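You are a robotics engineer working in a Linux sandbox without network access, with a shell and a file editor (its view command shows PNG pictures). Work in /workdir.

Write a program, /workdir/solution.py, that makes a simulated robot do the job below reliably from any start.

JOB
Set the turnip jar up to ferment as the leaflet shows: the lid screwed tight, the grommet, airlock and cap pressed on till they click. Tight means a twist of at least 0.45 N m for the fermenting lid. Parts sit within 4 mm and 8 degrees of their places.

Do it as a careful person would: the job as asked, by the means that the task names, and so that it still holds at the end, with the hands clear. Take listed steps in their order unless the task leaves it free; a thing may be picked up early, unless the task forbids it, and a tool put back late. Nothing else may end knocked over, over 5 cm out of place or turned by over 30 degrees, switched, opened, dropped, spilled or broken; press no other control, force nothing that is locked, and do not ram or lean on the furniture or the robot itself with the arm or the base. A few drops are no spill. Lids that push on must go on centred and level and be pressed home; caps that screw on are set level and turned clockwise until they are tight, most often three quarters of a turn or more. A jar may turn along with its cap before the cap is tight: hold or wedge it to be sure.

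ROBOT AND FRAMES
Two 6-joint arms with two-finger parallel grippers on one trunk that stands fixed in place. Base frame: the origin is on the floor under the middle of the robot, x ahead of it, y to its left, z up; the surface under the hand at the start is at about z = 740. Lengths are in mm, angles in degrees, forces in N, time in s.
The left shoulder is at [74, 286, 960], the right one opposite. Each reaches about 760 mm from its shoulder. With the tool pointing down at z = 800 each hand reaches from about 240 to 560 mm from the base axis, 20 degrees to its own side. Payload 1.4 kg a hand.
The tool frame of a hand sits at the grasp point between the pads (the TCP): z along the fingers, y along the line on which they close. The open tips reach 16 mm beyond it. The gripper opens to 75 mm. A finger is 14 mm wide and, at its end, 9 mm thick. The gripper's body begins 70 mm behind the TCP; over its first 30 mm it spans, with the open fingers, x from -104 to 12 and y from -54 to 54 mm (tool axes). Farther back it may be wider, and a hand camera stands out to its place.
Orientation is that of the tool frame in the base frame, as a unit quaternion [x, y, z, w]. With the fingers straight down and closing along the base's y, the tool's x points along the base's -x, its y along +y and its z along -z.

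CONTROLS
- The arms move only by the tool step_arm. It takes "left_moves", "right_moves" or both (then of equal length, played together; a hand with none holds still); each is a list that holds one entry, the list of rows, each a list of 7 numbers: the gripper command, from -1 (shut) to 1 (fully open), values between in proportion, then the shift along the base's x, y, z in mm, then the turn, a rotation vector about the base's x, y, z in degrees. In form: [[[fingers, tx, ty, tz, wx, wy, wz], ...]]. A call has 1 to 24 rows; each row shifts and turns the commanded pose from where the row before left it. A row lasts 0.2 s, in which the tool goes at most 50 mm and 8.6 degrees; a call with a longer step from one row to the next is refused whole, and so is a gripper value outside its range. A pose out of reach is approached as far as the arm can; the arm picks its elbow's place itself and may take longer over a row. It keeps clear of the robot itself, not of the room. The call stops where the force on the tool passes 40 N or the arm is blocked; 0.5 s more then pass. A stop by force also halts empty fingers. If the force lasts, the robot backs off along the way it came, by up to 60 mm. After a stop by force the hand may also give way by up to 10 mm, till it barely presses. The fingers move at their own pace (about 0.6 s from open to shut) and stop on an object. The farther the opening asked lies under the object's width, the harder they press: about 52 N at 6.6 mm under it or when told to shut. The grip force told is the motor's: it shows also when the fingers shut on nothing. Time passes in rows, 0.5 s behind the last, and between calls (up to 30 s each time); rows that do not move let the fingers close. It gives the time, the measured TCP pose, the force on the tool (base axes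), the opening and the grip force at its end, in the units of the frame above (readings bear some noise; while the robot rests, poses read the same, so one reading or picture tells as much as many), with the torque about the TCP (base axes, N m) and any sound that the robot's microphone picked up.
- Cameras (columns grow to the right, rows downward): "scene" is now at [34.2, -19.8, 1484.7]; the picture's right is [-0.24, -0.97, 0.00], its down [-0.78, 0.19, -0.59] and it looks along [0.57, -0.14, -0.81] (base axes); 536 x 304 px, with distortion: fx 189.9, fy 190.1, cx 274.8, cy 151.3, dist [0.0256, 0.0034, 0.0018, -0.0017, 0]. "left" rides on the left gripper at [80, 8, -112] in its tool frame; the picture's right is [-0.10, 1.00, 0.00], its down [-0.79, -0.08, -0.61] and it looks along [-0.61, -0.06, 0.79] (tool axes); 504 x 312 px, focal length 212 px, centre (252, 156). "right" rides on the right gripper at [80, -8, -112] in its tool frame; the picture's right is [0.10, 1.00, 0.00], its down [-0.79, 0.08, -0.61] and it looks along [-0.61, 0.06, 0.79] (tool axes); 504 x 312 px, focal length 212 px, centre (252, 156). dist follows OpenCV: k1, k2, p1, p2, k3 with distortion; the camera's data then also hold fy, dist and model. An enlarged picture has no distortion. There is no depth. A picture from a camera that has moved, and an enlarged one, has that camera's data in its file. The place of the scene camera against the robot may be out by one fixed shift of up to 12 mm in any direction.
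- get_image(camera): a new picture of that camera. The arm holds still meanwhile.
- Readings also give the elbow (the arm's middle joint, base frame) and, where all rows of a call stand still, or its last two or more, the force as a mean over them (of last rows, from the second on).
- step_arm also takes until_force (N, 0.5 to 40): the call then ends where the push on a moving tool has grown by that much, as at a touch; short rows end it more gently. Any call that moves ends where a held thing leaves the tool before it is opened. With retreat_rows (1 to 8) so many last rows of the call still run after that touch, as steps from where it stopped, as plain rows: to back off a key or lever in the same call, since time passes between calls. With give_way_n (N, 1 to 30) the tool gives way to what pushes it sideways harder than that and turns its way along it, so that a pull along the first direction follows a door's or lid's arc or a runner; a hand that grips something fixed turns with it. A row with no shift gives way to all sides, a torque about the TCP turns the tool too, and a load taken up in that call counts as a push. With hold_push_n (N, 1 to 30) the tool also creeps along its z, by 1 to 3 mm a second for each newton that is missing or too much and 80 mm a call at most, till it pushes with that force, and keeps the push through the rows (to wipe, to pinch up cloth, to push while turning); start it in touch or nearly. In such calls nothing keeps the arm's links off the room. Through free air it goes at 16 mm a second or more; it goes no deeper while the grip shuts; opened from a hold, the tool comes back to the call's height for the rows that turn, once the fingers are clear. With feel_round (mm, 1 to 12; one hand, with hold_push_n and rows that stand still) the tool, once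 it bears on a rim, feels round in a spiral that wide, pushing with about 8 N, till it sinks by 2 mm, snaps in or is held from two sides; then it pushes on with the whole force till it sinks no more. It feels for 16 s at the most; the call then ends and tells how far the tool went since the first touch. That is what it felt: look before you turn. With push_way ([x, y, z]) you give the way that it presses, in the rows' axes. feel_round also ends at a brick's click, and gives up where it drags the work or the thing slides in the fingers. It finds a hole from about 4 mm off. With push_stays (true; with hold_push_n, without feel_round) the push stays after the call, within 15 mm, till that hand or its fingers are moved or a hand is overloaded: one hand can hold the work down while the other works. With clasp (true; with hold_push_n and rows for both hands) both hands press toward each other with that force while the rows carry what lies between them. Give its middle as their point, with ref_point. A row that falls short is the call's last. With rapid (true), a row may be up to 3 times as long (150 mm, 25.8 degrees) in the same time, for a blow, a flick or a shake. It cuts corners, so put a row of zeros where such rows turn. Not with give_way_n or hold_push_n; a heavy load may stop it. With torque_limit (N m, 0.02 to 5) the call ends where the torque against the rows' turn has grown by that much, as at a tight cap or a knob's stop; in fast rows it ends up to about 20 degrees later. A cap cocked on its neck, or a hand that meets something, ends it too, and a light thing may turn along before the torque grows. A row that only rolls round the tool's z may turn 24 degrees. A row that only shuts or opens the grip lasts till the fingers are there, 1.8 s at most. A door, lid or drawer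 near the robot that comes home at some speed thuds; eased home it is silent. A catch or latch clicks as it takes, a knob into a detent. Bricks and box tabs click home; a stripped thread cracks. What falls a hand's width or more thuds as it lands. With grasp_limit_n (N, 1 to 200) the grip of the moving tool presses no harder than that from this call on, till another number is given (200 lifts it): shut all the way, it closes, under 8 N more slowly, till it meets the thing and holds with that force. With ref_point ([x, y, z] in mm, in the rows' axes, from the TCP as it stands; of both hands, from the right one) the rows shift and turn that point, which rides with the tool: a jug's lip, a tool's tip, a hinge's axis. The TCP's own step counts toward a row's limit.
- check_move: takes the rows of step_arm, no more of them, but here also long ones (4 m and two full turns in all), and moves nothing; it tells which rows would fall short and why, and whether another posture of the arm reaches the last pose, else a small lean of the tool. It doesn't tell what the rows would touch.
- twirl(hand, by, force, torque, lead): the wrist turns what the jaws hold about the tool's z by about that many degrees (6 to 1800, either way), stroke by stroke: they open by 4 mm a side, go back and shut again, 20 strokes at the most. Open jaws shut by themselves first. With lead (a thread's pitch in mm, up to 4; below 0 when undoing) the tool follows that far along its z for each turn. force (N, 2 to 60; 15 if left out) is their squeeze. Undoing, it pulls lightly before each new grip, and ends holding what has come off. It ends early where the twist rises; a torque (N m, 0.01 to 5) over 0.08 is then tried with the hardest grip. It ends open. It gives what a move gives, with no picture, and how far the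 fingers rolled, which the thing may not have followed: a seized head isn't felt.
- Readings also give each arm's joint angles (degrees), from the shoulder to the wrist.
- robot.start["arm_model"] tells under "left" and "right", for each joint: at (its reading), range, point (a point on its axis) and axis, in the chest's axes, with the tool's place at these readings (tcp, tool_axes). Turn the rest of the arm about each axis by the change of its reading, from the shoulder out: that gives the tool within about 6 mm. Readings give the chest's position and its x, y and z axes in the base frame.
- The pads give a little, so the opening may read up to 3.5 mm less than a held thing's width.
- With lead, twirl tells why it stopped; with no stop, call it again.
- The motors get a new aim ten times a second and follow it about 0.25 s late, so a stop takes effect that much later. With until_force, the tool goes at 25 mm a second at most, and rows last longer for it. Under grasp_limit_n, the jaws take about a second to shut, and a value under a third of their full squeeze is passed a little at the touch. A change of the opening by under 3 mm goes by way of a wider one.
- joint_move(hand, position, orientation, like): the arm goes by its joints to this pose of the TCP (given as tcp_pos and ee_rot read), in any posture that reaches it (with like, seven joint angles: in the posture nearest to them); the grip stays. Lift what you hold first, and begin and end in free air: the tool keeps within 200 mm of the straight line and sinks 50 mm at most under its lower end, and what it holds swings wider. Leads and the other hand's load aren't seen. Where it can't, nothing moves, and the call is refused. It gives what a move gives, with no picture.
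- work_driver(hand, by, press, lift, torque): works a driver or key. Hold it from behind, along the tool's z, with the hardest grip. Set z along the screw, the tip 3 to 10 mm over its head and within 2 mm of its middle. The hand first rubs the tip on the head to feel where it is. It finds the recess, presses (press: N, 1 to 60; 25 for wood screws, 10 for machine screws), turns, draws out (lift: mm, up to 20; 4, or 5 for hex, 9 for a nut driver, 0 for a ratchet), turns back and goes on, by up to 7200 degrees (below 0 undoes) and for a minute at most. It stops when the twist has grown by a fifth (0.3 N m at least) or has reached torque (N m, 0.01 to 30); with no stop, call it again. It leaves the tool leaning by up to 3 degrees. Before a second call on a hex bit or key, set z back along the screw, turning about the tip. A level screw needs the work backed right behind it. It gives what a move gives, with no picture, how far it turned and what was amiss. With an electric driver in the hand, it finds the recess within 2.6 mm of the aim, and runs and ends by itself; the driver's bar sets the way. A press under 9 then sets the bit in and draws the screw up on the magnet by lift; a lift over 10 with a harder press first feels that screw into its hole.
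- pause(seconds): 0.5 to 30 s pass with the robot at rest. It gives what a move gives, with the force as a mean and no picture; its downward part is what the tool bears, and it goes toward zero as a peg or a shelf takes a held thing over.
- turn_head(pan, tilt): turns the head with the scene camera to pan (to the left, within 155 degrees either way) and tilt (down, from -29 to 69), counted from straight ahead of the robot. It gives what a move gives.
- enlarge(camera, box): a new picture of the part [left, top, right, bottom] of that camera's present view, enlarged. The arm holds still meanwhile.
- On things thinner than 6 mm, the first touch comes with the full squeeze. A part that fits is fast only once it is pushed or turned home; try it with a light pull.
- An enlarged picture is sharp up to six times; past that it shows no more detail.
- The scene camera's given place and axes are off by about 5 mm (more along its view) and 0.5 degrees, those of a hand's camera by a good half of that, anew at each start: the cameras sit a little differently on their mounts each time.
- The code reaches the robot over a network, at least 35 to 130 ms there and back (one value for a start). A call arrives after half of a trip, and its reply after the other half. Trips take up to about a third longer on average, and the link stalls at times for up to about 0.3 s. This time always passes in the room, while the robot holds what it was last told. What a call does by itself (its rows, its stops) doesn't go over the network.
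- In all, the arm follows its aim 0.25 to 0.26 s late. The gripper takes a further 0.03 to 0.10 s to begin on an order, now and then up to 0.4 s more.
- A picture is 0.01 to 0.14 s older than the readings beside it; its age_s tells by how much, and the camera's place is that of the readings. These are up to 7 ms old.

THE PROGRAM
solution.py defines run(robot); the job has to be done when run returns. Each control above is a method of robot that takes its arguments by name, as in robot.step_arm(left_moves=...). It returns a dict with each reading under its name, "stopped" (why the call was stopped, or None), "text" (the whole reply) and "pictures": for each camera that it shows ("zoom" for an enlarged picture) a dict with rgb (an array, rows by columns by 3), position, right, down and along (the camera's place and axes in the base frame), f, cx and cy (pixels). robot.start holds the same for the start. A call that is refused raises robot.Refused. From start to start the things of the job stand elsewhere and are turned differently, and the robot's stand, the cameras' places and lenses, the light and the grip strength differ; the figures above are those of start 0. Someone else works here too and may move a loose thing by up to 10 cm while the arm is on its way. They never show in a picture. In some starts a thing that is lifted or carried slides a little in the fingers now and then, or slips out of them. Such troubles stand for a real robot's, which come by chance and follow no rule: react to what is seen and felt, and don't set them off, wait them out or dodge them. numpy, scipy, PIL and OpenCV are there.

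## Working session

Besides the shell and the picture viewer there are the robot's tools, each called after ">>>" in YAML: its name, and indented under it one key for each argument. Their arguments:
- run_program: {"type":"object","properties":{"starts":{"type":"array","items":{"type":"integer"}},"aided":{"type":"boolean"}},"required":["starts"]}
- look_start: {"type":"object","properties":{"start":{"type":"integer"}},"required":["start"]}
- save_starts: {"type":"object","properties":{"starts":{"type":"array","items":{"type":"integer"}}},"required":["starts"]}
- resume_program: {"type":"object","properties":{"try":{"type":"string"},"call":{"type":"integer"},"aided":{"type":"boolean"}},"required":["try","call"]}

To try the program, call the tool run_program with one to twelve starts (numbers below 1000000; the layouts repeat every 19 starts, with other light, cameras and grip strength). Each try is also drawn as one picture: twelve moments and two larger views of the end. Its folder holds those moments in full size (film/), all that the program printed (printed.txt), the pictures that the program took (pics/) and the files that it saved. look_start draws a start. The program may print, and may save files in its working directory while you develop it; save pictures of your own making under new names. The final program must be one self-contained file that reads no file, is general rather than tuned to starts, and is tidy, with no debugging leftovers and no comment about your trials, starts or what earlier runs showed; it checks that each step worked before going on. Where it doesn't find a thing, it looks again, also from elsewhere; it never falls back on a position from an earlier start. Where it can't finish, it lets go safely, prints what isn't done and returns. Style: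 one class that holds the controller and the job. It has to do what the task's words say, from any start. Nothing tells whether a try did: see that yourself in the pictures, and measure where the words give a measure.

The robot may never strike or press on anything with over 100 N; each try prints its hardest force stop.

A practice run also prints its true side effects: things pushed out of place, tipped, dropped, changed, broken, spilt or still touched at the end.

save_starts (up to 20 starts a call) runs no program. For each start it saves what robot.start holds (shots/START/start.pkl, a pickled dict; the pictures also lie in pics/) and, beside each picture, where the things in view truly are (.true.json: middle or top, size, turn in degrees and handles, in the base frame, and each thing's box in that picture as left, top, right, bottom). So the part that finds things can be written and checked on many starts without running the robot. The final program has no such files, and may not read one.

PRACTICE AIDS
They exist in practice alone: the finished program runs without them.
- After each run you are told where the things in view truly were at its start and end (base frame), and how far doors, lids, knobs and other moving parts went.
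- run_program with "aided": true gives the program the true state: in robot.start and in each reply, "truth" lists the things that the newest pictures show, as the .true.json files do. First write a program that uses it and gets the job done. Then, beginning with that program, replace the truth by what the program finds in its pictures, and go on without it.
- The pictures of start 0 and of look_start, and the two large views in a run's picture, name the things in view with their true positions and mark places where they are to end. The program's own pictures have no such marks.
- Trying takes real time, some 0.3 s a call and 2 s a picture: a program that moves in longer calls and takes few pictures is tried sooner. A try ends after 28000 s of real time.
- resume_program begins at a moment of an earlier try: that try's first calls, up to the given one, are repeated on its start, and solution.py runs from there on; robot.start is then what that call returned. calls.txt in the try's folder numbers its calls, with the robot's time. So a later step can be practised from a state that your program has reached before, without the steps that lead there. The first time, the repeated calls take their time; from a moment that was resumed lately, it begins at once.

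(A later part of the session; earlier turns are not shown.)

```bash
cd /workdir && cat src/20_shapes.py && cat src/30_vision.py
```

```text
# ---------------------------------------------------------------- the parts

def shape(outline, creases=(), gloss=0.4, tint=None):
    """A solid of revolution from its half section (radius, height), with its middle as origin.

    Creases are the corners of the section that show as edges inside the silhouette. A clear part
    has a tint: the mix of tone channels that grows where the part lies in front of something.
    """
    section = np.array(outline, float)
    height = section[:, 1].max()
    section[:, 1] -= height / 2
    return Data(section=section, creases=creases, gloss=gloss, tint=tint, clear=tint is not None, height=height,
                radius=section[:, 0].max())


SHAPES = {
    'jar': shape([(0, 0), (48, 0), (52, 4), (52, 118.5), (44, 130), (44, 150), (0, 150)], tint=(0, -1, -0.6)),
    'turnips': shape([(0, 0), (44.5, 0), (44.5, 94), (0, 94)]),
    'follower': shape([(0, 0), (36.2, 0), (37.5, 1.4), (37.5, 2.2), (6, 3.4), (6, 44.8), (3.9, 47.8), (0, 47.8)]),
    'weight': shape([(8.5, 0), (25.2, 0), (27, 1.7), (27, 11.6), (25.2, 13.8), (8.5, 13.8), (7, 12.4), (7, 1.4)],
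                    (3, 4, 5, 6)),
    'gasket': shape([(35.2, 0), (38.2, 0), (38.4, 7), (45, 7), (45, 9.7), (35.2, 9.7)], (4, 5)),
    'lid': shape([(47.3, 0), (50, 0), (50, 19.8), (26, 19.8), (26, 35.8), (9, 35.8), (9, 17), (47.3, 17)],
                 (0, 1, 2, 3, 4, 5)),
    'grommet': shape([(5.1, 0), (6.4, 0), (8.3, 2.4), (8.3, 10.5), (13, 10.5), (13, 21.3), (6.4, 21.3), (5.3, 20.2)],
                     (0, 4, 5, 6, 7)),
    'cup': shape([(0, 0), (4.4, 0), (4.8, 1.5), (4.8, 19), (16.6, 19), (17.8, 20.6), (17.8, 68), (0, 68)], (6,),
                 tint=(0, -1, -0.4)),
    'bell': shape([(9.5, 0), (10.5, 0), (10.5, 33.1), (9.6, 34), (0, 34), (0, 32), (9.5, 32)], (0, 1, 2)),
    'cap': shape([(19, 0), (21, 0), (21, 12.9), (20.1, 14), (0, 14), (0, 12), (19, 12)], (0, 1, 2)),
}

# Height of each part's middle over the jar's foot, once it is in its place.
SEATS = {'jar': 75.0, 'turnips': 53.0, 'follower': 122.0, 'weight': 109.0, 'gasket': 148.0, 'lid': 155.0,
         'grommet': 173.0, 'cup': 199.7, 'bell': 212.0, 'cap': 229.0}


def likeness(name, tone):
    """How much each pixel has the colour of a part, from 0 to 1.

    A tone is lightness, red over green and blue over green, as logs relative to the table top.
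    """
    light, u, v = tone[..., 0], tone[..., 1], tone[..., 2]
    if name == 'turnips':
        return ramp(u, 0.15, 0.4) * ramp(v - 0.2 * u, -0.05, 0.05)
    if name == 'follower':
        return ramp(-u - v, 0.3, 0.6) * ramp(-u, 0.12, 0.25)
    if name == 'weight':
        return ramp(u + 0.6 * v, 0.06, 0.13) * ramp(u, 0.58, 0.45) * ramp(v, 0.25, 0.15) * ramp(light, -0.1, -0.25)
    if name == 'gasket':
        return ramp(u, 0.25, 0.4) * ramp(v + 0.25 * u, 0.04, -0.08)
    if name == 'cap':
        return ramp(u, 0.35, 0.6) * ramp(v - 0.35 * u, 0.07, -0.03) * ramp(v + 0.25 * u, -0.03, 0.07)
    if name == 'bell':
        return ramp(v - u, 0.4, 0.75)
    if name == 'cup':
        return ramp(-u, 0.14, 0.22) * ramp(v, 0.0, 0.12) * ramp(light, -1.4, -1.1)
    if name == 'grommet':
        return ramp(light, -0.95, -1.35) * ramp(np.hypot(u + 0.1, v - 0.17), 0.45, 0.3)
    if name == 'lid':
        return ramp(np.hypot(u + 0.08, v - 0.14), 0.2, 0.12) * ramp(light, -0.9, -0.5)
    return ramp(-u - 0.6 * v, 0.0, 0.15)


def first_hit(body, origin, rays):
    """Distance along each ray to a solid of revolution, all in the solid's own frame."""
    (r0, z0), (r1, z1) = body.section.T[:, :, None], np.roll(body.section, -1, 0).T[:, :, None]
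    z1 = np.where(abs(z1 - z0) < 1e-3, z0 + 1e-3, z1)
    slope = (r1 - r0) / (z1 - z0)
    here = r0 + slope * (origin[2] - z0)
    rate = slope * rays[:, 2]
    a = rays[:, 0] ** 2 + rays[:, 1] ** 2 - rate ** 2
    b = rays[:, :2] @ origin[:2] - here * rate
    c = origin[:2] @ origin[:2] - here ** 2
    with np.errstate(invalid='ignore', divide='ignore'):
        root = np.sqrt(b * b - a * c)
        t = np.array([(-b - root) / a, (-b + root) / a])
        share = (origin[2] + t * rays[:, 2] - z0) / (z1 - z0)
        return np.where((share >= 0) & (share <= 1) & (t > 0), t, np.inf).min((0, 1))


def hits(name, at, eye, points):
    """Distance from the eye to a part along the rays through these points."""
    axes = frame(at.axis)
    return first_hit(SHAPES[name], (eye - at.at) @ axes, unit(points - eye) @ axes)


def contour(name, at, eye, spacing):
    """The edges that a part shows from the eye: points, outward directions, and which lie on its silhouette."""
    body, axes = SHAPES[name], frame(at.axis)
    eye = (eye - at.at) @ axes
    points, along, corner = [], [], []
    for i, ((r, z), (r1, z1)) in enumerate(zip(body.section, np.roll(body.section, -1, 0))):
        if r > 0:
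            a = np.linspace(0, 2 * np.pi, max(10, int(2 * np.pi * r / spacing)), endpoint=False)
            points.append(np.stack([r * np.cos(a), r * np.sin(a), np.full_like(a, z)], 1))
            along.append(np.stack([-np.sin(a), np.cos(a), 0 * a], 1))
            corner.append(np.full(len(a), i))
        if r > 0 and r1 > 0 and z1 - z > 2.5:
            cos = (r + (r1 - r) / (z1 - z) * (eye[2] - z)) / max(np.hypot(*eye[:2]), 1e-6)
            count = int(np.ceil((z1 - z) / spacing))
            share = (np.arange(count)[:, None] + 0.5) / count
            for side in (-1, 1) if abs(cos) < 1 else ():
                a = np.arctan2(eye[1], eye[0]) + side * np.arccos(cos)
                p0, p1 = np.array([[k * np.cos(a), k * np.sin(a), h] for k, h in ((r, z), (r1, z1))])
                points.append(p0 + share * (p1 - p0))
                along.append(np.tile(unit(p1 - p0), (count, 1)))
                corner.append(np.full(count, -1 - i))
    points, along, corner = np.vstack(points), np.vstack(along), np.concatenate(corner)
    out = unit(np.cross(along, points - eye))
    depth = np.linalg.norm(points - eye, axis=1)
    plus, minus = (first_hit(body, eye, unit(points + side * 0.12 * out - eye)) for side in (1, -1))
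    silhouette = np.isinf(plus) != np.isinf(minus)
    out[np.isinf(minus)] *= -1
    in_view = np.maximum(plus, minus) > depth - 0.6
    step = np.maximum(plus, minus) > np.minimum(plus, minus) + 6
    crease = np.isin(corner, body.creases)
    keep = silhouette | (crease & (in_view | body.clear)) | (step & in_view & (np.minimum(plus, minus) > depth - 5))
    return Data(points=points[keep] @ axes.T + at.at, out=out[keep] @ axes.T, silhouette=silhouette[keep],
                corner=corner[keep])


# ---------------------------------------------------------------- pictures

def lens_of(picture):
    """The camera that took a picture."""
    return Data(eye=np.array(picture['position'], float), size=np.array(picture['rgb'].shape[1::-1]),
                axes=np.array([picture['right'], picture['down'], picture['along']], float), f=picture['f'],
                centre=np.array([picture['cx'], picture['cy']]) - 0.5)


def make_view(picture, table_colour):
    """A picture with its camera, and with its colours taken relative to the table's."""
    rgb = cv2.GaussianBlur(picture['rgb'].astype(np.float32), (0, 0), 0.8)
    logs = np.log((cv2.GaussianBlur(rgb, (0, 0), 0.8) + 5) / np.float32(table_colour + 5))
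    tone = np.dstack([logs[..., 1], logs[..., 0] - logs[..., 1], logs[..., 2] - logs[..., 1]])
    return Data(**vars(lens_of(picture)), rgb=rgb / np.float32(table_colour), tone=tone, alike={},
                hidden=np.zeros(rgb.shape[:2], np.float32))


def table_colour_in(rgb):
    """The colour of the table top: the commonest light, warm colour of a picture."""
    pixels = cv2.blur(rgb.astype(np.float32), (5, 5)).reshape(-1, 3) + 1
    pixels = pixels[pixels[:, 1] > 0.6 * np.percentile(pixels[:, 1], 80)]
    chroma = np.log(pixels[:, [0, 2]] / pixels[:, [1]])
    warmth = chroma[:, 0] - chroma[:, 1]
    centre = np.median(chroma[warmth > np.percentile(warmth, 60)], 0)
    for _ in range(8):
        near = np.linalg.norm(chroma - centre, axis=1) < 0.05
        if not near.any():
            return np.median(pixels, 0)
        centre = chroma[near].mean(0)
    green = np.percentile(pixels[near, 1], 65)
    return green * np.exp([centre[0], 0, centre[1]])


def project(view, points):
    local = (np.asarray(points) - view.eye) @ view.axes.T
    return view.centre + view.f * local[..., :2] / np.maximum(local[..., 2:], 1.0)


def ray(view, pixel):
    return np.append((np.asarray(pixel) - view.centre) / view.f, 1) @ view.axes


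def on_plane(view, pixel, height):
    direction = ray(view, pixel)
    return view.eye + direction * (height - view.eye[2]) / direction[2]


def pixel_size(view, point):
    return max(float((point - view.eye) @ view.axes[2]), 20.0) / view.f


def sample(image, pixels):
    pixels = np.asarray(pixels, np.float32)
    flat = pixels.reshape(len(pixels), -1, 2)
    found = cv2.remap(image, flat, None, cv2.INTER_LINEAR, borderMode=cv2.BORDER_REPLICATE)
    return found.reshape(pixels.shape[:-1] + image.shape[2:])


def in_sight(view, pixels, border=3):
    inside = ((pixels > border) & (pixels < view.size - 1 - border)).all(-1)
    return inside & (sample(view.hidden, pixels) < 0.3)


def alike(view, name):
    if name not in view.alike:
        view.alike[name] = likeness(name, view.tone).astype(np.float32)
    return view.alike[name]


def edges_in_view(name, at, view, others=(), count=130):
    """The contour of a part in a picture, without what the fingers and other parts hide."""
    body = SHAPES[name]
    edges = contour(name, at, view.eye, (2 * np.pi * body.radius + 2 * body.height) / count)
    edges.pixels = project(view, edges.points)
    edges.normal = unit(project(view, edges.points + 0.1 * edges.out) - edges.pixels)
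    edges.total = len(edges.pixels)
    keep = in_sight(view, edges.pixels) if edges.total else np.zeros(0, bool)
    depth = np.linalg.norm(edges.points - view.eye, axis=1)
    for other, other_at in others:
        if not SHAPES[other].clear:
            for side in (-0.8, 0.8):
                keep &= hits(other, other_at, view.eye, edges.points + side * edges.out) > depth - 1.5
    for key in ('points', 'out', 'silhouette', 'corner', 'pixels', 'normal'):
        setattr(edges, key, getattr(edges, key)[keep])
    return edges


def strips(image, pixels, normal, steps):
    """The picture along short lines across a contour."""
    line = pixels[:, None] + steps[:, None] * normal[:, None]
    beside = 1.3 * normal[:, None, ::-1] * [1, -1]
    return sum(sample(image, line + k * beside) for k in (-1, 0, 1)) / 3


def best_peaks(slope, strength, steps, reach, count):
    """Of each line, the places of the strongest nearby peaks of the slope, and their strengths."""
    peak = (slope >= np.roll(slope, 1, 1)) & (slope > np.roll(slope, -1, 1)) & (abs(steps) <= steps[-1] - 4)
    best = np.argsort(-(peak * strength * np.exp(-0.5 * (steps / reach) ** 2)), 1)[:, :count].clip(1, len(steps) - 2)
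    before, top, after = (np.take_along_axis(slope, best + k, 1) for k in (-1, 0, 1))
    offset = steps[best] + np.clip(0.5 * (after - before) / (2 * top - before - after + 1e-9), -0.5, 0.5)
    return offset, np.take_along_axis(peak * strength, best, 1)


def find_edges(name, view, edges, reach):
    """For each contour point, the offsets in pixels to the likeliest edges across it, and how clear they are.

    From near by, a glossy part mirrors the room so much that an edge counts even without the part's colour.
    """
    half = int(2.2 * reach) + 5
    steps = np.arange(-half, half + 1.0)
    across = lambda image: strips(image, edges.pixels, edges.normal, steps)
    if SHAPES[name].clear:
        slope = -np.gradient(across(view.tone) @ np.float32(SHAPES[name].tint), axis=1)
        slope = np.where(edges.silhouette[:, None], np.maximum(slope, 0), abs(slope))
        strength = slope / (slope + 0.008) * np.clip(0.07 / (slope + 1e-6), 0, 1) ** 2
    else:
        rgb, like = across(view.rgb), across(alike(view, name))
        change = np.gradient(rgb, axis=1)
        grey = change.mean(2)
        slope = np.sqrt(grey ** 2 + 3 * ((change - grey[..., None]) ** 2).sum(2))
        relative = slope / (rgb.mean(2) + 0.15)
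        inner, outer = np.roll(like, 3, 1), np.roll(like, -3, 1)
        plain = 0.75 if name == 'lid' else 0.3
        rim = plain * inner + (1 - plain) * np.maximum(inner - outer, 0)
        coloured = np.where(edges.silhouette[:, None], rim, np.maximum(inner, outer))
        gloss = SHAPES[name].gloss * ramp(pixel_size(view, edges.points[0]), 0.8, 0.5)
        strength = relative ** 1.5 / (relative ** 1.5 + 0.012 ** 1.5) * (gloss + (1 - gloss) * coloured)
    strength = strength * in_sight(view, edges.pixels[:, None] + steps[:, None] * edges.normal[:, None], 1)
    return best_peaks(slope, strength, steps, 2 * reach, 6)


def stacked(names, at):
    """Names and poses of parts that sit in their places on one another, from the pose of the first."""
    return [(name, pose(at.at + (SEATS[name] - SEATS[names[0]]) * at.axis, at.axis)) for name in names]


def edge_lines(names, at, view, others, tilts, reach):
    """The contour points of a stack of parts: how each moves with its pose, and the edges that lie across each."""
    members, found, total = stacked(names, at), [], 0
    for name, member in members:
        edges = edges_in_view(name, member, view, [*others, *(m for m in members if m[1] is not member)])
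        total += edges.total
        if len(edges.pixels) >= 8:
            shifts = [np.tile(e, (len(edges.pixels), 1)) for e in np.eye(3)]
            shifts += [np.cross(t, edges.points - at.at) for t in tilts]
            rows = [((project(view, edges.points + 0.01 * s) - edges.pixels) * edges.normal).sum(1) for s in shifts]
            found.append((100 * np.stack(rows, 1), *find_edges(name, view, edges, reach)))
    if not found:
        return None
    rows, offsets, strengths = (np.vstack(each) for each in zip(*found))
    return Data(rows=rows, offsets=offsets, strengths=strengths, seen=len(rows) / total)


SCATTER = np.random.default_rng(0).normal(size=(48, 5)) * np.linspace(0, 0.8, 48)[:, None]


def best_step(lines, prior, off, reach, sharp):
    """The change of pose that brings the most contour points onto edges, sought from many starts at once."""
    rows = lines.rows
    scatter = SCATTER if reach > 2 * sharp else SCATTER[:1]
    steps = scatter @ np.linalg.cholesky(np.linalg.inv(prior + rows.T @ rows / len(rows) / reach ** 2)).T
    for width in (*np.geomspace(max(0.4 * reach, sharp), sharp, 6), sharp):
        miss = lines.offsets - (steps @ rows.T)[..., None]
        near = lines.strengths * np.exp(-0.5 * (miss / width) ** 2)
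        nearest = near.argmax(2)[..., None]
        miss, near = (np.take_along_axis(each, nearest, 2)[..., 0] for each in (miss, near))
        weight = near ** 1.5 / max(width, 1.5) ** 2
        normal = prior + (rows.T * weight[:, None]) @ rows
        steps = steps + np.linalg.solve(normal, ((weight * miss) @ rows - (steps + off) @ prior)[..., None])[..., 0]
    k = np.argmax(near.sum(1) - ((steps + off) @ prior * (steps + off)).sum(1))
    strength = np.take_along_axis(lines.strengths, nearest[k], 1)[:, 0]
    return steps[k], np.linalg.inv(normal[k]), near[k] / np.maximum(strength, 0.45)


def fit(names, start, view, others=(), slack=4.0, lean=12.0, play=30.0):
    """Move the model of a part, or of a stack of parts, till its edges lie on those in a picture.

    The start may be off by slack (mm) in the picture. The axis is held to the start's within about
    lean degrees, and the middle within play (mm; one number, one for each axis, or a covariance).
    """
    names = [names] if isinstance(names, str) else names
    at, size = pose(start.at, start.axis), pixel_size(view, start.at)
    prior = np.eye(5) / np.radians(lean) ** 2
    prior[:3, :3] = np.linalg.inv(play if np.ndim(play) == 2 else np.eye(3) * np.square(play))
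    tilts, sharp = frame(start.axis)[:, :2].T, max(1.0, 0.25 / size)
    for share in (1, 0.5, 0.2, 0):
        reach = np.clip(share * slack / size, 1.3 * sharp, 36)
        lines = edge_lines(names, at, view, others, tilts, reach)
        if lines is None:
            return Data(at=at.at, axis=at.axis, score=0.0, seen=0.0, evidence=-1.0, spread=np.linalg.inv(prior))
        off = np.append(at.at - start.at, tilts @ np.radians(swing(start.axis, at.axis)))
        step, spread, marks = best_step(lines, prior, off, reach, max(sharp, 0.08 * reach))
        at = pose(at.at + step[:3], turn(np.degrees(step[3:] @ tilts)) @ at.axis)
    return Data(at=at.at, axis=at.axis, score=float(marks.mean()), seen=lines.seen,
                evidence=float((marks - 0.45).sum()) / 130, spread=spread)


def search(name, guess, view, reach, others=(), count=1):
    """The likeliest places of a part within reach (mm) of a guess, by sliding its contour over a picture."""
    edges = contour(name, guess, view.eye, (2 * np.pi * SHAPES[name].radius + 2 * SHAPES[name].height) / 70)
    pixels = project(view, edges.points)
    normal = unit(project(view, edges.points + 0.1 * edges.out) - pixels)
    size = pixel_size(view, guess.at)
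    scale = min(1.0, 44 * size / max(2 * SHAPES[name].radius, SHAPES[name].height) * (1.6 if name == 'lid' else 1))
    shrink = lambda image: cv2.resize(image, None, fx=scale, fy=scale, interpolation=cv2.INTER_AREA)
    slopes = lambda image: [cv2.Sobel(image, cv2.CV_32F, *d) / 8 for d in ((1, 0), (0, 1))]
    like, free = shrink(alike(view, name)), 1 - shrink(view.hidden)
    (lx, ly), (gx, gy) = slopes(cv2.GaussianBlur(like, (0, 0), 1.2)), slopes(shrink(view.tone[..., 0]))
    far = int(min(reach / size * scale, max(like.shape))) + 1
    total, maps = np.zeros((2 * far + 1, 2 * far + 1), np.float32), {}
    for pixel, direction, silhouette in zip((pixels + 0.5) * scale - 0.5, normal, edges.silhouette):
        key = (int(round(heading_of(direction) / 22.5)) % 16, bool(silhouette))
        if key not in maps:
            nx, ny, _ = level(22.5 * key[0])
            grey = np.maximum(abs(gx * nx + gy * ny) - 0.7 * abs(gx * ny - gy * nx), 0)
            grey = cv2.GaussianBlur(np.float32(grey / (grey + 0.03)), (0, 0), 1.0) * cv2.dilate(like, np.ones((5, 5)))
            rim = np.clip(-4 * (lx * nx + ly * ny), -0.5, 1) * key[1] * (0.3 if name == 'lid' else 1)
            maps[key] = np.float32((grey + rim) * free + 0.15 * (1 - free))
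        shift = np.float32([[1, 0, far - pixel[0]], [0, 1, far - pixel[1]]])
        total += cv2.warpAffine(maps[key], shift, total.shape, flags=cv2.INTER_NEAREST)
    found = []
    for _ in range(count):
        _, best, _, (x, y) = cv2.minMaxLoc(total)
        pixel = project(view, guess.at) + (np.array([x, y]) - far) / scale
        place = pose(view.eye + ray(view, pixel) * size * view.f, guess.axis)
        place.score = best / len(pixels)
        found.append(place)
        cv2.circle(total, (x, y), 10, -1e3, -1)
    return found



# ---------------------------------------------------------------- the fingers in a hand camera's picture

# Sections of a finger along the tool's z: z, its edges in x, and its thickness.
FINGER = np.array([(15.5, -2.5, 3.0, 1.5), (10.5, -7.2, 7.9, 1.6), (-4.6, -21.3, 7.7, 4.4), (-15.5, -27.5, 7.8, 6.3),
                   (-36.6, -39.0, 7.8, 15.1), (-60.0, -60.0, 7.8, 24.5)])
FINGER_OUTLINE = np.array([(-35.8, 0, -30.6), (-21.3, 0, -4.6), (-2.5, 0, 15.5), (6.8, 0, 12.7), (7.9, 1.5, 10.5),
                           (7.6, 2.3, 7.5), (7.75, 6.3, -15.5), (7.8, 15.1, -36.6)])
BODY_FRONT = np.array([(x, y, z) for x in (-104, 14) for y in (-64, 64) for z in (-60, -85)], float)


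def hide_hand(view, gap):
    """Mask the fingers in a view whose camera is given in the tool frame."""
    blocks = [BODY_FRONT]
    for side, k in itertools.product((-1, 1), range(len(FINGER) - 1)):
        blocks.append([(x, side * (gap / 2 + y), z) for z, far, near, thick in FINGER[k:k + 2]
                       for x, y in ((far, 0), (near, 0), (near, thick))])
    for block in blocks:
        hull = cv2.convexHull(np.int32(project(view, np.array(block)).clip(-9000, 9000).round()))
        cv2.fillConvexPoly(view.hidden, hull, 1.0)
    margin = 2 * int(2 + 0.5 * view.f / 130) + 1
    view.hidden = cv2.dilate(view.hidden, np.ones((margin, margin)))


def camera_shift(views, gaps):
    """How far a hand camera truly sits from its given place, from the fingers' outlines in its pictures."""
    share = (np.arange(8)[:, None, None] + 0.5) / 8
    points = (FINGER_OUTLINE[:-1] + share * np.diff(FINGER_OUTLINE, axis=0)).reshape(-1, 3)
    along = np.tile(np.diff(FINGER_OUTLINE, axis=0), (8, 1))
    shift, hit = np.zeros(3), []
    for reach in (16, 12, 8, 6, 4, 3, 2, 1.5, 1.5):
        normal, moment, hit = np.eye(3) / 3.0 ** 2, -shift / 3.0 ** 2, []
        for (view, gap), side in itertools.product(zip(views, gaps), (-1, 1)):
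            edge = (points + [0, gap / 2, 0]) * [1, side, 1] - shift
            pixels = project(view, edge)
            out = unit(project(view, edge + 0.01 * along * [1, side, 1]) - pixels)[:, ::-1] * [side, -side]
            steps = np.arange(-int(2.2 * reach) - 5, int(2.2 * reach) + 6.0)
            rgb = strips(view.rgb, pixels, out, steps)
            slope = np.maximum(np.gradient(rgb[..., 0], axis=1), 0)
            dark = ramp(np.roll(rgb[..., 0], 3, 1), 0.5, 0.3)
            offset, strength = np.array(best_peaks(slope, slope / (slope + 0.02) * dark, steps, reach, 1))[..., 0]
            strength *= in_sight(view, pixels) & ((points[:, 1] > 0) | (gap > 40))
            rows = np.stack([((project(view, edge - 0.01 * e) - pixels) * out).sum(1) * 100 for e in np.eye(3)], 1)
            weight = strength ** 2 / (1 + (offset / (0.6 * reach)) ** 2) / reach ** 2
            normal += rows.T @ (rows * weight[:, None])
            moment += rows.T @ (offset * weight)
            hit += list((abs(offset) < 1.5)[strength > 0.3])
        shift = shift + np.linalg.solve(normal, moment)
    return shift, sum(hit)
```

```bash
cd /workdir && cat src/32_survey.py && cat src/40_arm.py
```

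```text
# ---------------------------------------------------------------- finding things

LEAFLET_LEAN = 30.0
PEGS = (((-70, 60), 14, 13), ((-70, -10), 11, 21), ((-70, -80), 8, 10))


def rest_poses(name):
    """The ways a part can rest on a level surface: tilt of its axis, and height of its middle."""
    section = SHAPES[name].section
    hull = cv2.convexHull(np.float32(np.vstack([section, section * [-1, 1]])))[:, 0]
    found = []
    for a, b in zip(hull, np.roll(hull, -1, 0)):
        along = unit(b - a)
        down = np.array([along[1], -along[0]])
        if a @ along < -1 and b @ along > 1 and down[0] > -1e-6:
            found.append((round(float(np.degrees(np.arctan2(abs(down[0]), -down[1])))), float(a @ down)))
    return [rest for rest in sorted(found, key=lambda rest: (rest[0] > 0, -rest[0]))
            if name != 'weight' or rest[0] < 180]


def resting_guesses(name, eye, through, ground):
    """Poses in which a part could rest on the ground, with its middle on the ray through a point."""
    guesses = []
    for tilt, height in rest_poses(name):
        middle = eye + (through - eye) * (ground + height - eye[2]) / (through[2] - eye[2])
        for heading in range(0, 360, 45) if 0 < tilt < 180 else [0]:
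            guesses.append(pose(middle, turn([0, 0, heading]) @ turn([0, tilt, 0]) @ UP))
    return guesses


def top_view(pictures, table_colour):
    """Pictures from one eye joined into a view straight down, a millimetre to the pixel on the table."""
    eye = np.array(pictures[0]['position'], float)
    top = dict(position=eye, right=[0, -1, 0], down=[-1, 0, 0], along=[0, 0, -1], f=eye[2] - TABLE,
               cx=640 - eye[1], cy=900 - eye[0])
    lens = lambda p: np.array([[p['f'], 0, p['cx'] - 0.5], [0, p['f'], p['cy'] - 0.5], [0, 0, 1]]) @ np.array(
        [p['right'], p['down'], p['along']], float)
    total, weight = np.zeros((740, 1280, 3), np.float32), np.zeros((740, 1280), np.float32)
    for picture in pictures:
        warp = lambda image: cv2.warpPerspective(image, lens(top) @ np.linalg.inv(lens(picture)), (1280, 740))
        inset = cv2.distanceTransform(np.pad(np.ones(np.array(picture['rgb'].shape[:2]) - 4, np.uint8), 2), 2, 3)
        rgb, share = warp(np.float32(picture['rgb'])), warp(np.minimum(inset, 20)) * np.float32(picture['f'] / 1e3) ** 6
        both = (share > 0) & (weight > 0)
        if both.sum() > 500:
            rgb *= np.median(total[both] / weight[both, None] / (rgb[both] + 0.5), axis=0)
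        total += rgb * share[..., None]
        weight += share
    view = make_view(dict(top, rgb=total / np.maximum(weight, 1e-9)[..., None]), table_colour)
    view.hidden = cv2.dilate(np.float32(weight == 0), np.ones((7, 7)))
    return view


def best_place(view, cues, middle, span):
    """Place (x, y, heading) of a rigid thing at which its points gather the most from their cue images."""
    for step in (10.0, 4.0, 1.5):
        images = [cv2.GaussianBlur(image, (0, 0), 0.4 * step) for image, _ in cues]
        steps = (step, step, step / 3.5)
        xs, ys, headings = (m + np.arange(-(s // d), s // d + 1) * d for m, s, d in zip(middle, span, steps))
        grid = np.array([(x, y, TABLE) for x in xs for y in ys])
        scores = np.array([sum(sample(image, project(view, grid[:, None] + points @ turn([0, 0, h]).T)).mean(1)
                               for image, (_, points) in zip(images, cues)) for h in headings])
        i, k = np.unravel_index(scores.argmax(), scores.shape)
        middle, span = (*grid[k, :2], headings[i]), 1.5 * np.array(steps)
    return Data(at=grid[k], axes=turn([0, 0, headings[i]]))


def leaflet_points(across, up):
    across, up = np.broadcast_arrays(across, up)
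    lean = np.radians(LEAFLET_LEAN)
    return np.stack([up * np.sin(lean), across, up * np.cos(lean)], -1).reshape(-1, 3)


def find_leaflet(top):
    """The middle of the leaflet's foot, by the lines of its grid."""
    light = np.log(top.rgb[..., 1] + 0.05)
    lines = [np.minimum(cv2.morphologyEx(light, cv2.MORPH_BLACKHAT, np.ones(size)), 0.1) for size in ((1, 9), (9, 1))]
    lines = [(line - cv2.blur(line, size)) * (1 - top.hidden) for line, size in zip(lines, ((25, 1), (1, 25)))]
    columns = leaflet_points(101.0 * np.arange(-2, 3)[:, None], np.linspace(15, 110, 10))
    rows = leaflet_points(np.linspace(-195, 195, 20), np.array([[2], [100.0]]))
    ink = np.minimum(cv2.blur(abs(light - cv2.blur(light, (9, 9))) * (1 - top.hidden), (35, 35)), 0.04)
    panels = leaflet_points(101.0 * np.arange(-1.5, 2)[:, None], np.array([45, 130]))
    beside = leaflet_points(np.array([[-255], [255]]), np.array([45, 130]))
    cues = [(lines[0], columns), (lines[1], rows), (2 * ink, panels), (-2 * ink, beside)]
    return best_place(top, cues, (670, 0, 0), (130, 250, 15))


def find_board(top, white):
    """The middle of the white or the grey board, which are both bluer than the table."""
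    light, u, v = cv2.split(top.tone)
    blue = cv2.GaussianBlur(v - u, (0, 0), 1.5)
    plain = ramp(np.hypot(u + 0.11, v - 0.2), 0.22, 0.14)
    shade = ramp(light, -0.15, 0.0) if white else ramp(light, 0.0, -0.15) * ramp(light, -1.3, -1)
    along = np.linspace(-0.9, 0.9, 14)
    cues = [(np.float32(plain * shade), np.array([(110 * a, 100 * b, BOARD) for a in along[::3] for b in along[::3]]))]
    for side in (-1, 1):
        inward = [np.clip(side * np.gradient(blue, axis=k) / 0.012, -1, 1) * (1 - top.hidden) for k in (0, 1)]
        cues.append((inward[0], np.array([(130 * side, 120 * a, BOARD) for a in along])))
        cues.append((inward[1], np.array([(130 * a, 120 * side, BOARD) for a in along])))
    return best_place(top, cues, (480, 240 if white else -240, 0), (150, 200, 15))


def table_edge(top):
    """The x of the table's near edge, where the darker floor begins."""
    light = np.percentile(top.tone[420:, 200:1080, 0], 80, axis=1)
    dark = np.append(light < -0.4, True)
    return float(on_plane(top, (640, 420 + np.argmax(dark)), TABLE)[0])


def fill(view, mask, points, value):
    hull = cv2.convexHull(np.int32(project(view, points).clip(-9000, 9000).round()))
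    cv2.fillConvexPoly(mask, hull, value)


def ring_points(name, at, grow=0.0):
    """Points on all the circles of a part."""
    a = np.linspace(0, 2 * np.pi, 16, endpoint=False)
    rings = [np.stack([(r + grow) * np.cos(a), (r + grow) * np.sin(a), z + 0 * a], 1) for r, z in SHAPES[name].section]
    return np.vstack(rings) @ frame(at.axis).T + at.at


def around(name, at, margin):
    """Points that enclose a part with a margin."""
    return np.vstack([ring_points(name, at) + way for way in margin * np.vstack([np.eye(3), -np.eye(3)])])


def patches(name, view, allowed):
    """Places of the patches that have a part's colour and about its size, the likeliest first."""
    body, found = SHAPES[name], []
    mask = np.uint8(cv2.GaussianBlur(alike(view, name) * allowed, (0, 0), 1.0) > 0.5)
    for outline in cv2.findContours(mask, cv2.RETR_EXTERNAL, cv2.CHAIN_APPROX_SIMPLE)[0]:
        hull = cv2.moments(cv2.convexHull(outline))
        if hull['m00'] > 12:
            spot = on_plane(view, np.array([hull['m10'], hull['m01']]) / hull['m00'], TABLE + body.height / 2 + 4)
            share = hull['m00'] * pixel_size(view, spot) ** 2 / body.radius / (1.6 * body.radius + 1.3 * body.height)
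            if 0.1 < share < 4:
                found.append((abs(np.log(share / 1.2)), *spot))
    return [np.array(patch[1:]) for patch in sorted(found)]


def best_fit(name, guesses, view, others=(), slack=6.0, height=4.0, favour=0.03, enough=np.inf):
    """The best of the fits from several guesses; those that rest as the first does are favoured."""
    best = None
    for guess in guesses:
        found = fit(name, guess, view, others, slack, lean=15.0, play=(30.0, 30.0, height))
        found.merit = found.evidence / max(found.seen, 0.6) - favour * (angle(guess.axis, guesses[0].axis) > 30)
        if best is None or found.merit > best.merit:
            best = found
        if best.score > enough:
            break
    return best


def allowed_ground(view, leaflet, edge):
    """Mask of where a picture shows the table top, in front of the leaflet and beside it."""
    mask = np.zeros(view.hidden.shape, np.float32)
    corners = np.array([(x, y, z) for x in (edge, 780) for y in (-620, 620) for z in (TABLE + 2, TABLE + 70)])
    outline = np.vstack([np.linspace(a, b, 12) for a, b in itertools.combinations(corners, 2)])
    fill(view, mask, outline[(outline - view.eye) @ view.axes[2] > 20], 1.0)
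    sheet = leaflet_points(np.linspace(-212, 212, 9)[:, None], np.linspace(10, 305, 6)) @ leaflet.axes.T + leaflet.at
    sheet = sheet[(sheet - view.eye) @ view.axes[2] > 20]
    if len(sheet) > 2:
        fill(view, mask, sheet, 0.0)
    return mask * (1 - view.hidden)


def find_jar(view, guess, reach, lean=1.0, height=3.0, others=()):
    """The jar in a picture: roughly by the turnips in it, then by its glass."""
    inside, play, found = stacked(['jar', 'turnips'], guess)[1][1], (30.0, 30.0, height), []
    for start in [*search('turnips', inside, view, reach, count=2), inside]:
        start = fit('turnips', start, view, others, 10.0, lean, play)
        start = pose(start.at + guess.at - inside.at, guess.axis)
        found.append(fit(['jar', 'turnips'], start, view, others, 5.0, lean, play))
    return fit('jar', max(found, key=lambda seen: seen.evidence), view, others, 2.0, lean, play)


HANDLE = np.array([(58, 22), (72, 22), (84, 13), (88, 0), (88, -16), (84, -28), (72, -38), (58, -38)], float)


def find_handle(view, jar):
    """Heading of the jar's handle, which is greener than what lies beside it."""
    tint = np.float32(view.tone @ np.float32(SHAPES['jar'].tint))
    headings = np.arange(0, 360, 1.0)
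    at = lambda turned, grow: sample(tint, project(view, np.array(
        [jar.at + np.outer(HANDLE[:, 0] + grow, level(h + turned)) + np.outer(HANDLE[:, 1], UP) for h in headings])))
    ridge = np.maximum(*(at(0, 0) - np.maximum(at(*a), at(*b)) for a, b in (((9, 0), (-9, 0)), ((0, 13), (0, -13)))))
    score = np.clip(ridge, -0.05, 0.12).mean(1)
    score = sum(np.roll(score, k) for k in range(-3, 4)) / 7
    return float(headings[score.argmax()]), float(score.max())


def find_part(name, view, allowed, ground, others):
    """The places where a picture of the table shows a part, the likeliest first."""
    height = SHAPES[name].height / 2
    spots = patches(name, view, allowed)[:4]
    if name == 'lid':
        spots = [on_plane(view, view.size * share, TABLE + height + 4) for share in itertools.product(
            (0.2, 0.4, 0.6, 0.8), (0.35, 0.7))]
        spots = sorted((search(name, pose(spot), view, 150.0)[0] for spot in spots), key=lambda place: -place.score)
        spots = [spot.at for spot in spots[:4]]
    found = []
    for spot in spots:
        guesses = resting_guesses(name, view.eye, spot, float(ground(spot)))
        place = best_fit(name, guesses, view, others, height=6.0, favour=0.12 if name == 'cup' else 0.05, enough=0.85)
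        if place.merit > 0.07 and sample(allowed, project(view, place.at)[None])[0] > 0.5:
            if all(norm(place.at - other.at) > SHAPES[name].radius for other in found):
                found.append(place)
    return sorted(found, key=lambda place: -place.merit)


def hollowness(bell, view, end):
    """How much darker the middle of one end of the bell is than its rim."""
    circle = np.array([level(heading) for heading in range(0, 360, 15)]) @ frame(end).T
    rings = bell.at + SHAPES['bell'].height / 2 * end + np.array([2.5, 5.0, 7.0, 9.7])[:, None, None] * circle
    blue = sample(view.rgb[..., 2], project(view, rings))
    return 1 - np.percentile(blue[:3], 25) / np.median(blue[3])


def closed_end_of(bell, view):
    """The way that the bell's closed end points, if the picture shows one of its ends well enough."""
    end = bell.axis * np.sign((view.eye - bell.at) @ bell.axis)
    if angle(view.eye - bell.at - SHAPES['bell'].height / 2 * end, end) > 58:
        return None
    return -end if hollowness(bell, view, end) > 0.35 else end


# ---------------------------------------------------------------- the arms

SIDES = {'left': 1, 'right': -1}
OTHER = {'left': 'right', 'right': 'left'}
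JOINT_LOW = np.array([-148.0, -88.0, 2.0, -88.0, 2.0, -118.0])
JOINT_HIGH = np.array([173.0, 118.0, 175.0, 88.0, 178.0, 118.0])
STIFFNESS = np.array([74.0, 74.0, 74.0, 9.4, 9.4, 9.4])
FRICTION = np.array([0.4, 1.5, 1.15, 1.05, 0.75, 0.8])
SHAKE = np.array([1, 1, -1, 1, 1, 1])
FINGERS_DOWN = np.diag([-1.0, 1.0, -1.0])
PAD = np.array([1.0, 0.0, 9.0])
TIP = 9.0

# A camera's error: six joint offsets (degrees), a shift of its base (mm) and a twist of its mount (degrees).
NO_ERROR = np.zeros(12)
HAND_ERROR = np.array([0.7, 0.7, 0.9, 3.0, 2.0, 2.0, 5.0, 5.0, 5.0, 0.35, 0.35, 0.35])
SCENE_ERROR = np.array([1.0, 1.0, 1.0, 1.0, 1.0, 1.0, 9.0, 9.0, 9.0, 0.6, 0.6, 0.6])


def about(k, degrees):
    """Rotation matrices about the k-th coordinate axis."""
    a, i, j = np.radians(degrees), (k + 1) % 3, (k + 2) % 3
    matrix = np.zeros(np.shape(a) + (3, 3))
    matrix[..., k, k] = 1
    matrix[..., i, i] = matrix[..., j, j] = np.cos(a)
    matrix[..., j, i], matrix[..., i, j] = np.sin(a), -np.sin(a)
    return matrix


def tool(heading, tilt):
    """Axes of a tool that leans outward from straight down, with its camera underneath."""
    return about(2, heading) @ about(1, -np.asarray(tilt)) @ FINGERS_DOWN


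def forward(hand, joints, error=NO_ERROR):
    """Where the elbow, the wrist and the tool are at these joint readings."""
    side, q = SIDES[hand], np.moveaxis(np.asarray(joints) + error[:6], -1, 0)
    yaw = about(2, -side * q[0])
    elbow = error[6:9] + [60, 300 * side, 960] + yaw @ [20, 0, 0] + yaw @ about(1, q[1]) @ [0, 0, 264]
    wrist = elbow + yaw @ about(1, q[1] + q[2] - 90) @ [245, 0, 60]
    pitch = yaw @ about(1, q[1] + q[2] + q[3] - 180)
    axes = pitch @ about(0, side * (q[4] - 90)) @ about(2, side * q[5]) @ FINGERS_DOWN
    return Data(elbow=elbow, wrist=wrist, at=wrist + pitch @ [0, 0, -74] + axes @ [44, 0, 166.3],
                axes=axes @ turn(error[9:]))


def inverse(hand, at, axes, error=NO_ERROR):
    """Joint readings that put the tool there; not a number where it is too far."""
    side, axes = SIDES[hand], axes @ turn(-error[9:])
    x, y, z = np.moveaxis(at - axes @ [44, 0, 166.3] - error[6:9] - [60, 300 * side, 960], -1, 0)
    yaw = np.degrees(np.arctan2(y, x))
    rest = about(2, -yaw) @ axes @ FINGERS_DOWN
    pitch = np.degrees(np.arctan2(rest[..., 0, 2], rest[..., 2, 2]))
    roll = -np.degrees(np.arcsin(np.clip(rest[..., 1, 2], -1, 1)))
    rest = about(0, -roll) @ about(1, -pitch) @ rest
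    spin = np.degrees(np.arctan2(rest[..., 1, 0], rest[..., 0, 0]))
    out, up = np.hypot(x, y) - 20 + 74 * np.sin(np.radians(pitch)), z + 74 * np.cos(np.radians(pitch))
    upper, fore, span = 264.0, np.hypot(245, 60), np.hypot(out, up)
    with np.errstate(invalid='ignore'):
        shoulder = 90 - np.degrees(np.arctan2(up, out) + np.arccos((upper**2 + span**2 - fore**2) / (2 * upper * span)))
        elbow = 180 + np.degrees(np.arctan2(60, 245) - np.arccos((upper**2 + fore**2 - span**2) / (2 * upper * fore)))
    joints = [-side * yaw, shoulder, elbow, wrap(pitch - shoulder - elbow + 180), 90 + side * roll, side * spin]
    return np.stack(joints, -1) - error[:6]


def strain(joints):
    """How awkward a posture is: near a joint's end, twisted or stretched. Infinite where it can't be held."""
    room = np.minimum(joints - JOINT_LOW, JOINT_HIGH - joints).min(-1)
    cost = 2 * ramp(room, 18, 4) ** 2 + 3 * ramp(joints[..., 2], 60, 24) ** 2
    cost = cost + 0.5 * ((joints[..., 4] - 90) / 45) ** 2 + 0.4 * (joints[..., 5] / 70) ** 2
    return np.where((room > 4) & (joints[..., 2] > 24), cost, np.inf)


def lean_on(hand, joints, error, point, force, torque=(0, 0, 0)):
    """By how much the soft joints must be told to go on, so that a point of the tool pushes and twists so."""
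    here, moved = forward(hand, joints, error), forward(hand, joints + 0.01 * np.eye(6), error)
    shifts = moved.at + moved.axes @ point - here.at - here.axes @ point
    work = shifts / 1000 @ force + np.radians(turn_of(moved.axes @ here.axes.T)) @ torque
    return np.degrees(work / np.radians(0.01) / STIFFNESS)


def hand_balls(gap):
    """Balls (x, y, z, radius) that cover a hand, in its tool frame: four for the tips, then the fingers, then the rest."""
    finger = [(3, 4.5, 11.5, 4.5), (-3, 4.5, 11.5, 4.5), (2, 4, -3, 6), (-14, 3, -4, 5), (0, 7, -22, 8), (-24, 6, -23, 7),
              (-5, 13, -45, 13), (-36, 11, -47, 12), (-5, 14, -64, 15), (-45, 13, -66, 14), (-85, 12, -70, 13)]
    balls = [(x, side * (gap / 2 + y), z, radius) for x, y, z, radius in finger for side in (-1, 1)]
    balls += [(x, y, -84, 19) for x in (-86, -46, -6) for y in (-38, 0, 38)]
    balls += [(-44, 0, z, 40) for z in (-122, -166, -205, -240)]
    return np.array(balls + [(82, 0, -114, 22), (50, 0, -128, 10), (20, 0, -140, 10)], float)


def block(at, half, axes=np.eye(3)):
    """An obstacle: a box with three half sizes, or a cylinder with its radius and half height."""
    return Data(at=np.array(at, float), half=np.array(half, float), axes=axes)


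def blocks_of(name, at):
    """Cylinders that cover a part."""
    section, cuts = SHAPES[name].section, {'follower': [-20.0], 'lid': [2.0], 'jar': [54.0]}.get(name, [])
    heights = [section[:, 1].min(), *cuts, section[:, 1].max()]
    return [block(at.at + at.axis * (low + high) / 2, (section[section[:, 1] >= low, 0].max(), (high - low) / 2),
                  frame(at.axis)) for low, high in zip(heights, heights[1:])]


def arm_blocks(place):
    """Boxes that cover a hand, and a cylinder that covers its forearm."""
    boxes = (((-20, 0, -28), (32, 45, 42)), ((-45, 0, -85), (59, 58, 18)), ((-44, 0, -170), (42, 42, 80)),
             ((55, 0, -122), (50, 22, 24)))
    forearm = block((place.wrist + place.elbow) / 2, (42, 135), frame(place.elbow - place.wrist))
    return [block(place.at + place.axes @ middle, half, place.axes) for middle, half in boxes] + [forearm]


def handle_block(jar, heading):
    return block(jar.at + 72 * level(heading) - 8 * UP, (25, 10, 39), about(2, heading))


def distance_to(blocks, points):
    least = np.full(points.shape[:-1], 500.0, np.float32)
    flat = points.reshape(-1, 3)
    low, high = flat.min(0), flat.max(0)
    for each in blocks:
        if norm(each.at - np.clip(each.at, low, high)) < norm(each.half) + 90:
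            local = abs(np.float32(points - each.at) @ np.float32(each.axes))
            sizes = [local[..., 0], local[..., 1]] if len(each.half) == 3 else [np.hypot(local[..., 0], local[..., 1])]
            beyond = [size - half for size, half in zip([*sizes, local[..., 2]], np.float32(each.half))]
            outside = np.sqrt(sum(np.maximum(part, 0) ** 2 for part in beyond))
            least = np.minimum(least, outside + np.minimum(np.maximum.reduce(beyond), 0))
    return least


def clearances(place, balls, blocks):
    """For each posture, the room around each ball of the hand and, last, around the forearm."""
    points = place.at[:, None] + balls[:, :3] @ np.swapaxes(place.axes, 1, 2)
    forearm = [place.wrist + share * (place.elbow - place.wrist) for share in (0.2, 0.45, 0.7)]
    room = distance_to(blocks, np.concatenate([points, np.stack(forearm, 1)], 1))
    return room - np.append(balls[:, 3], [38, 38, 38])


def lack_of(room):
    """The cost of having only so much room. The balls are a little larger than the hand."""
    return np.where(room > -5, 3 * ramp(room, 18, 2) ** 2 + 12 * ramp(room, 2, -5), np.inf)


def adjust(cameras, sightings):
    """Find the cameras' errors, and the things' places, that agree best with all that was seen."""
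    things = list({id(seen.thing): seen.thing for seen in sightings}.values())
    index = {id(thing): 12 * len(cameras) + 3 * k for k, thing in enumerate(things)}
    for _ in range(5):
        normal = np.zeros((12 * len(cameras) + 3 * len(things),) * 2)
        moment = np.zeros(len(normal))

        def add(columns, rows, miss, soft=np.inf):
            weight = 1 / (1 + miss @ miss / soft ** 2)
            normal[np.ix_(columns, columns)] += weight * rows.T @ rows
            moment[columns] -= weight * rows.T @ miss

        for k, (name, camera) in enumerate(cameras.items()):
            own, mine = np.arange(12) + 12 * k, [seen for seen in sightings if seen.camera == name]
            errors = camera.error + np.vstack([np.zeros(12), 0.01 * np.eye(12)])
            sizes = np.array([expected_error(name, camera, error) for error in errors])
            add(own, (sizes[1:] - sizes[0]).T / 0.01, sizes[0])
            if not mine:
                continue
            places = [camera_base(name, camera, np.array([seen.joints for seen in mine]), error) for error in errors]
            at = np.array([p.at + (p.axes @ np.array([s.at for s in mine])[..., None])[..., 0] for p in places])
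            axis = np.array([(p.axes @ np.array([s.axis for s in mine])[..., None])[..., :2, 0] for p in places])
            for i, seen in enumerate(mine):
                rows = seen.weights @ np.hstack([(at[1:, i] - at[0, i]).T / 0.01, -np.eye(3)])
                add(np.append(own, index[id(seen.thing)] + np.arange(3)), rows,
                    seen.weights @ (at[0, i] - seen.thing.at), 4.0)
                add(own, seen.upright * (axis[1:, i] - axis[0, i]).T / 0.01, seen.upright * axis[0, i], 3.0)
        for thing in things:
            add([index[id(thing)] + 2], np.eye(1) / thing.doubt, (thing.at[2:] - thing.height) / thing.doubt, 4.0)
        step = np.linalg.solve(normal + 1e-4 * np.eye(len(normal)), moment)
        for k, camera in enumerate(cameras.values()):
            camera.error = camera.error + step[12 * k:12 * k + 12]
        for thing in things:
            thing.at = thing.at + step[index[id(thing)]:index[id(thing)] + 3]


def camera_base(name, camera, joints, error):
    """The frame that a camera rides on: the tool of a hand, or the head."""
    if name in SIDES:
        return forward(name, joints, error)
    return Data(at=camera.home + error[6:9], axes=turn(error[9:]))


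def expected_error(name, camera, error):
    """An error in units of its usual size. A hand is about where it reads in its posture at the start."""
    if name not in SIDES:
        return error / SCENE_ERROR
    off = forward(name, camera.home, error).at - forward(name, camera.home).at
    return np.concatenate([error[:6], off, error[9:]]) / HAND_ERROR


# ---------------------------------------------------------------- how the parts are handled

ORDER = ['follower', 'weight', 'weight', 'gasket', 'lid', 'grommet', 'cup', 'bell', 'cap']


def handling(width, levels, meet, lean, stop=0.0, press=0.0, aside=0.0, tilt=55.0, play=6.0, clicks=0, ends=False):
    """How a part is gripped and put on.

    The pads close on a width, aside from the axis, at one of these levels over the part's foot (the
    first is the best for fitting it), with the tool tilted no more than so. A short part that lies
    may also be taken by its ends. The part meets the jar so far above its seat, and is let go at
    stop above it or pressed home with a force, after which so many joints have clicked; it may then
    seem to stand too high by its play. Let go with no more than this lean, it lands upright.
    """
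    return Data(width=width, levels=levels, meet=meet, lean=lean, stop=stop, press=press, aside=aside, tilt=tilt,
                play=play, clicks=clicks, ends=ends)


CLICK = 22.0
SNUG, TIGHT = 0.2, 0.9
THREAD = 620.0
PARTS = {
    'follower': handling(12.0, (37.0, 28.0), meet=52.0, lean=45.0, press=1.0, play=8.0),
    'weight': handling(54.0, (8.5,), meet=45.0, lean=45.0, stop=36.0, play=9.0),
    'gasket': handling(10.0, (8.0,), meet=7.5, lean=65.0, press=4.0, aside=40.0, play=2.5),
    'lid': handling(52.0, (29.5,), meet=16.0, lean=45.0, stop=6.4, press=4.0, play=3.5),
    'grommet': handling(26.0, (22.0, 14.0), meet=11.0, lean=12.0, press=CLICK, clicks=1, ends=True),
    'cup': handling(36.0, (40.0,), meet=19.0, lean=0.0, press=CLICK, tilt=70.0, clicks=2),
    'bell': handling(21.0, (30.0, 17.0), meet=39.0, lean=15.0, stop=16.0, tilt=95.0, play=5.0, ends=True),
    'cap': handling(42.0, (8.5,), meet=12.0, lean=45.0, press=CLICK, clicks=3, ends=True),
}
TILTS = np.arange(-180.0, 180.0, 5.0)
HEADINGS = np.arange(-180.0, 180.0, 10.0)


def holds(name):
    """The ways to hold a part: the pads' level over its middle, their offset from its axis, and the tool's roll."""
    part, height = PARTS[name], SHAPES[name].height
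    found = [Data(level=level - height / 2, aside=side * part.aside, roll=0.0, width=part.width)
             for level in part.levels for side in ((-1, 1) if part.aside else (0,))]
    return found + [Data(level=0.0, aside=0.0, roll=90.0, width=height)] * part.ends


def tool_at(at, hold, axes):
    """Place of the tool that holds a part so, with these axes."""
    return at.at + hold.level * at.axis + hold.aside * axes[..., 1] - axes @ PAD


def grip_on(at, hold, heading, tilt):
    """Place and axes of the tool that holds a part so; heading and tilt count from the part's axis."""
    axes = frame(at.axis) @ tool(heading, tilt) @ about(2, hold.roll)
    return tool_at(at, hold, axes), axes


def degrees_apart(axes, other):
    return np.degrees(np.arccos(np.clip(((axes * other).sum((-1, -2)) - 1) / 2, -1, 1)))


def on_jar(at):
    return at.at[2] > TABLE + 90


def rise_over(name, at, hold):
    """How far the hand must rise from a grip for the finger tips to clear the part."""
    return ring_points(name, at)[:, 2].max() - (at.at + hold.level * at.axis)[2] + TIP + 7
```

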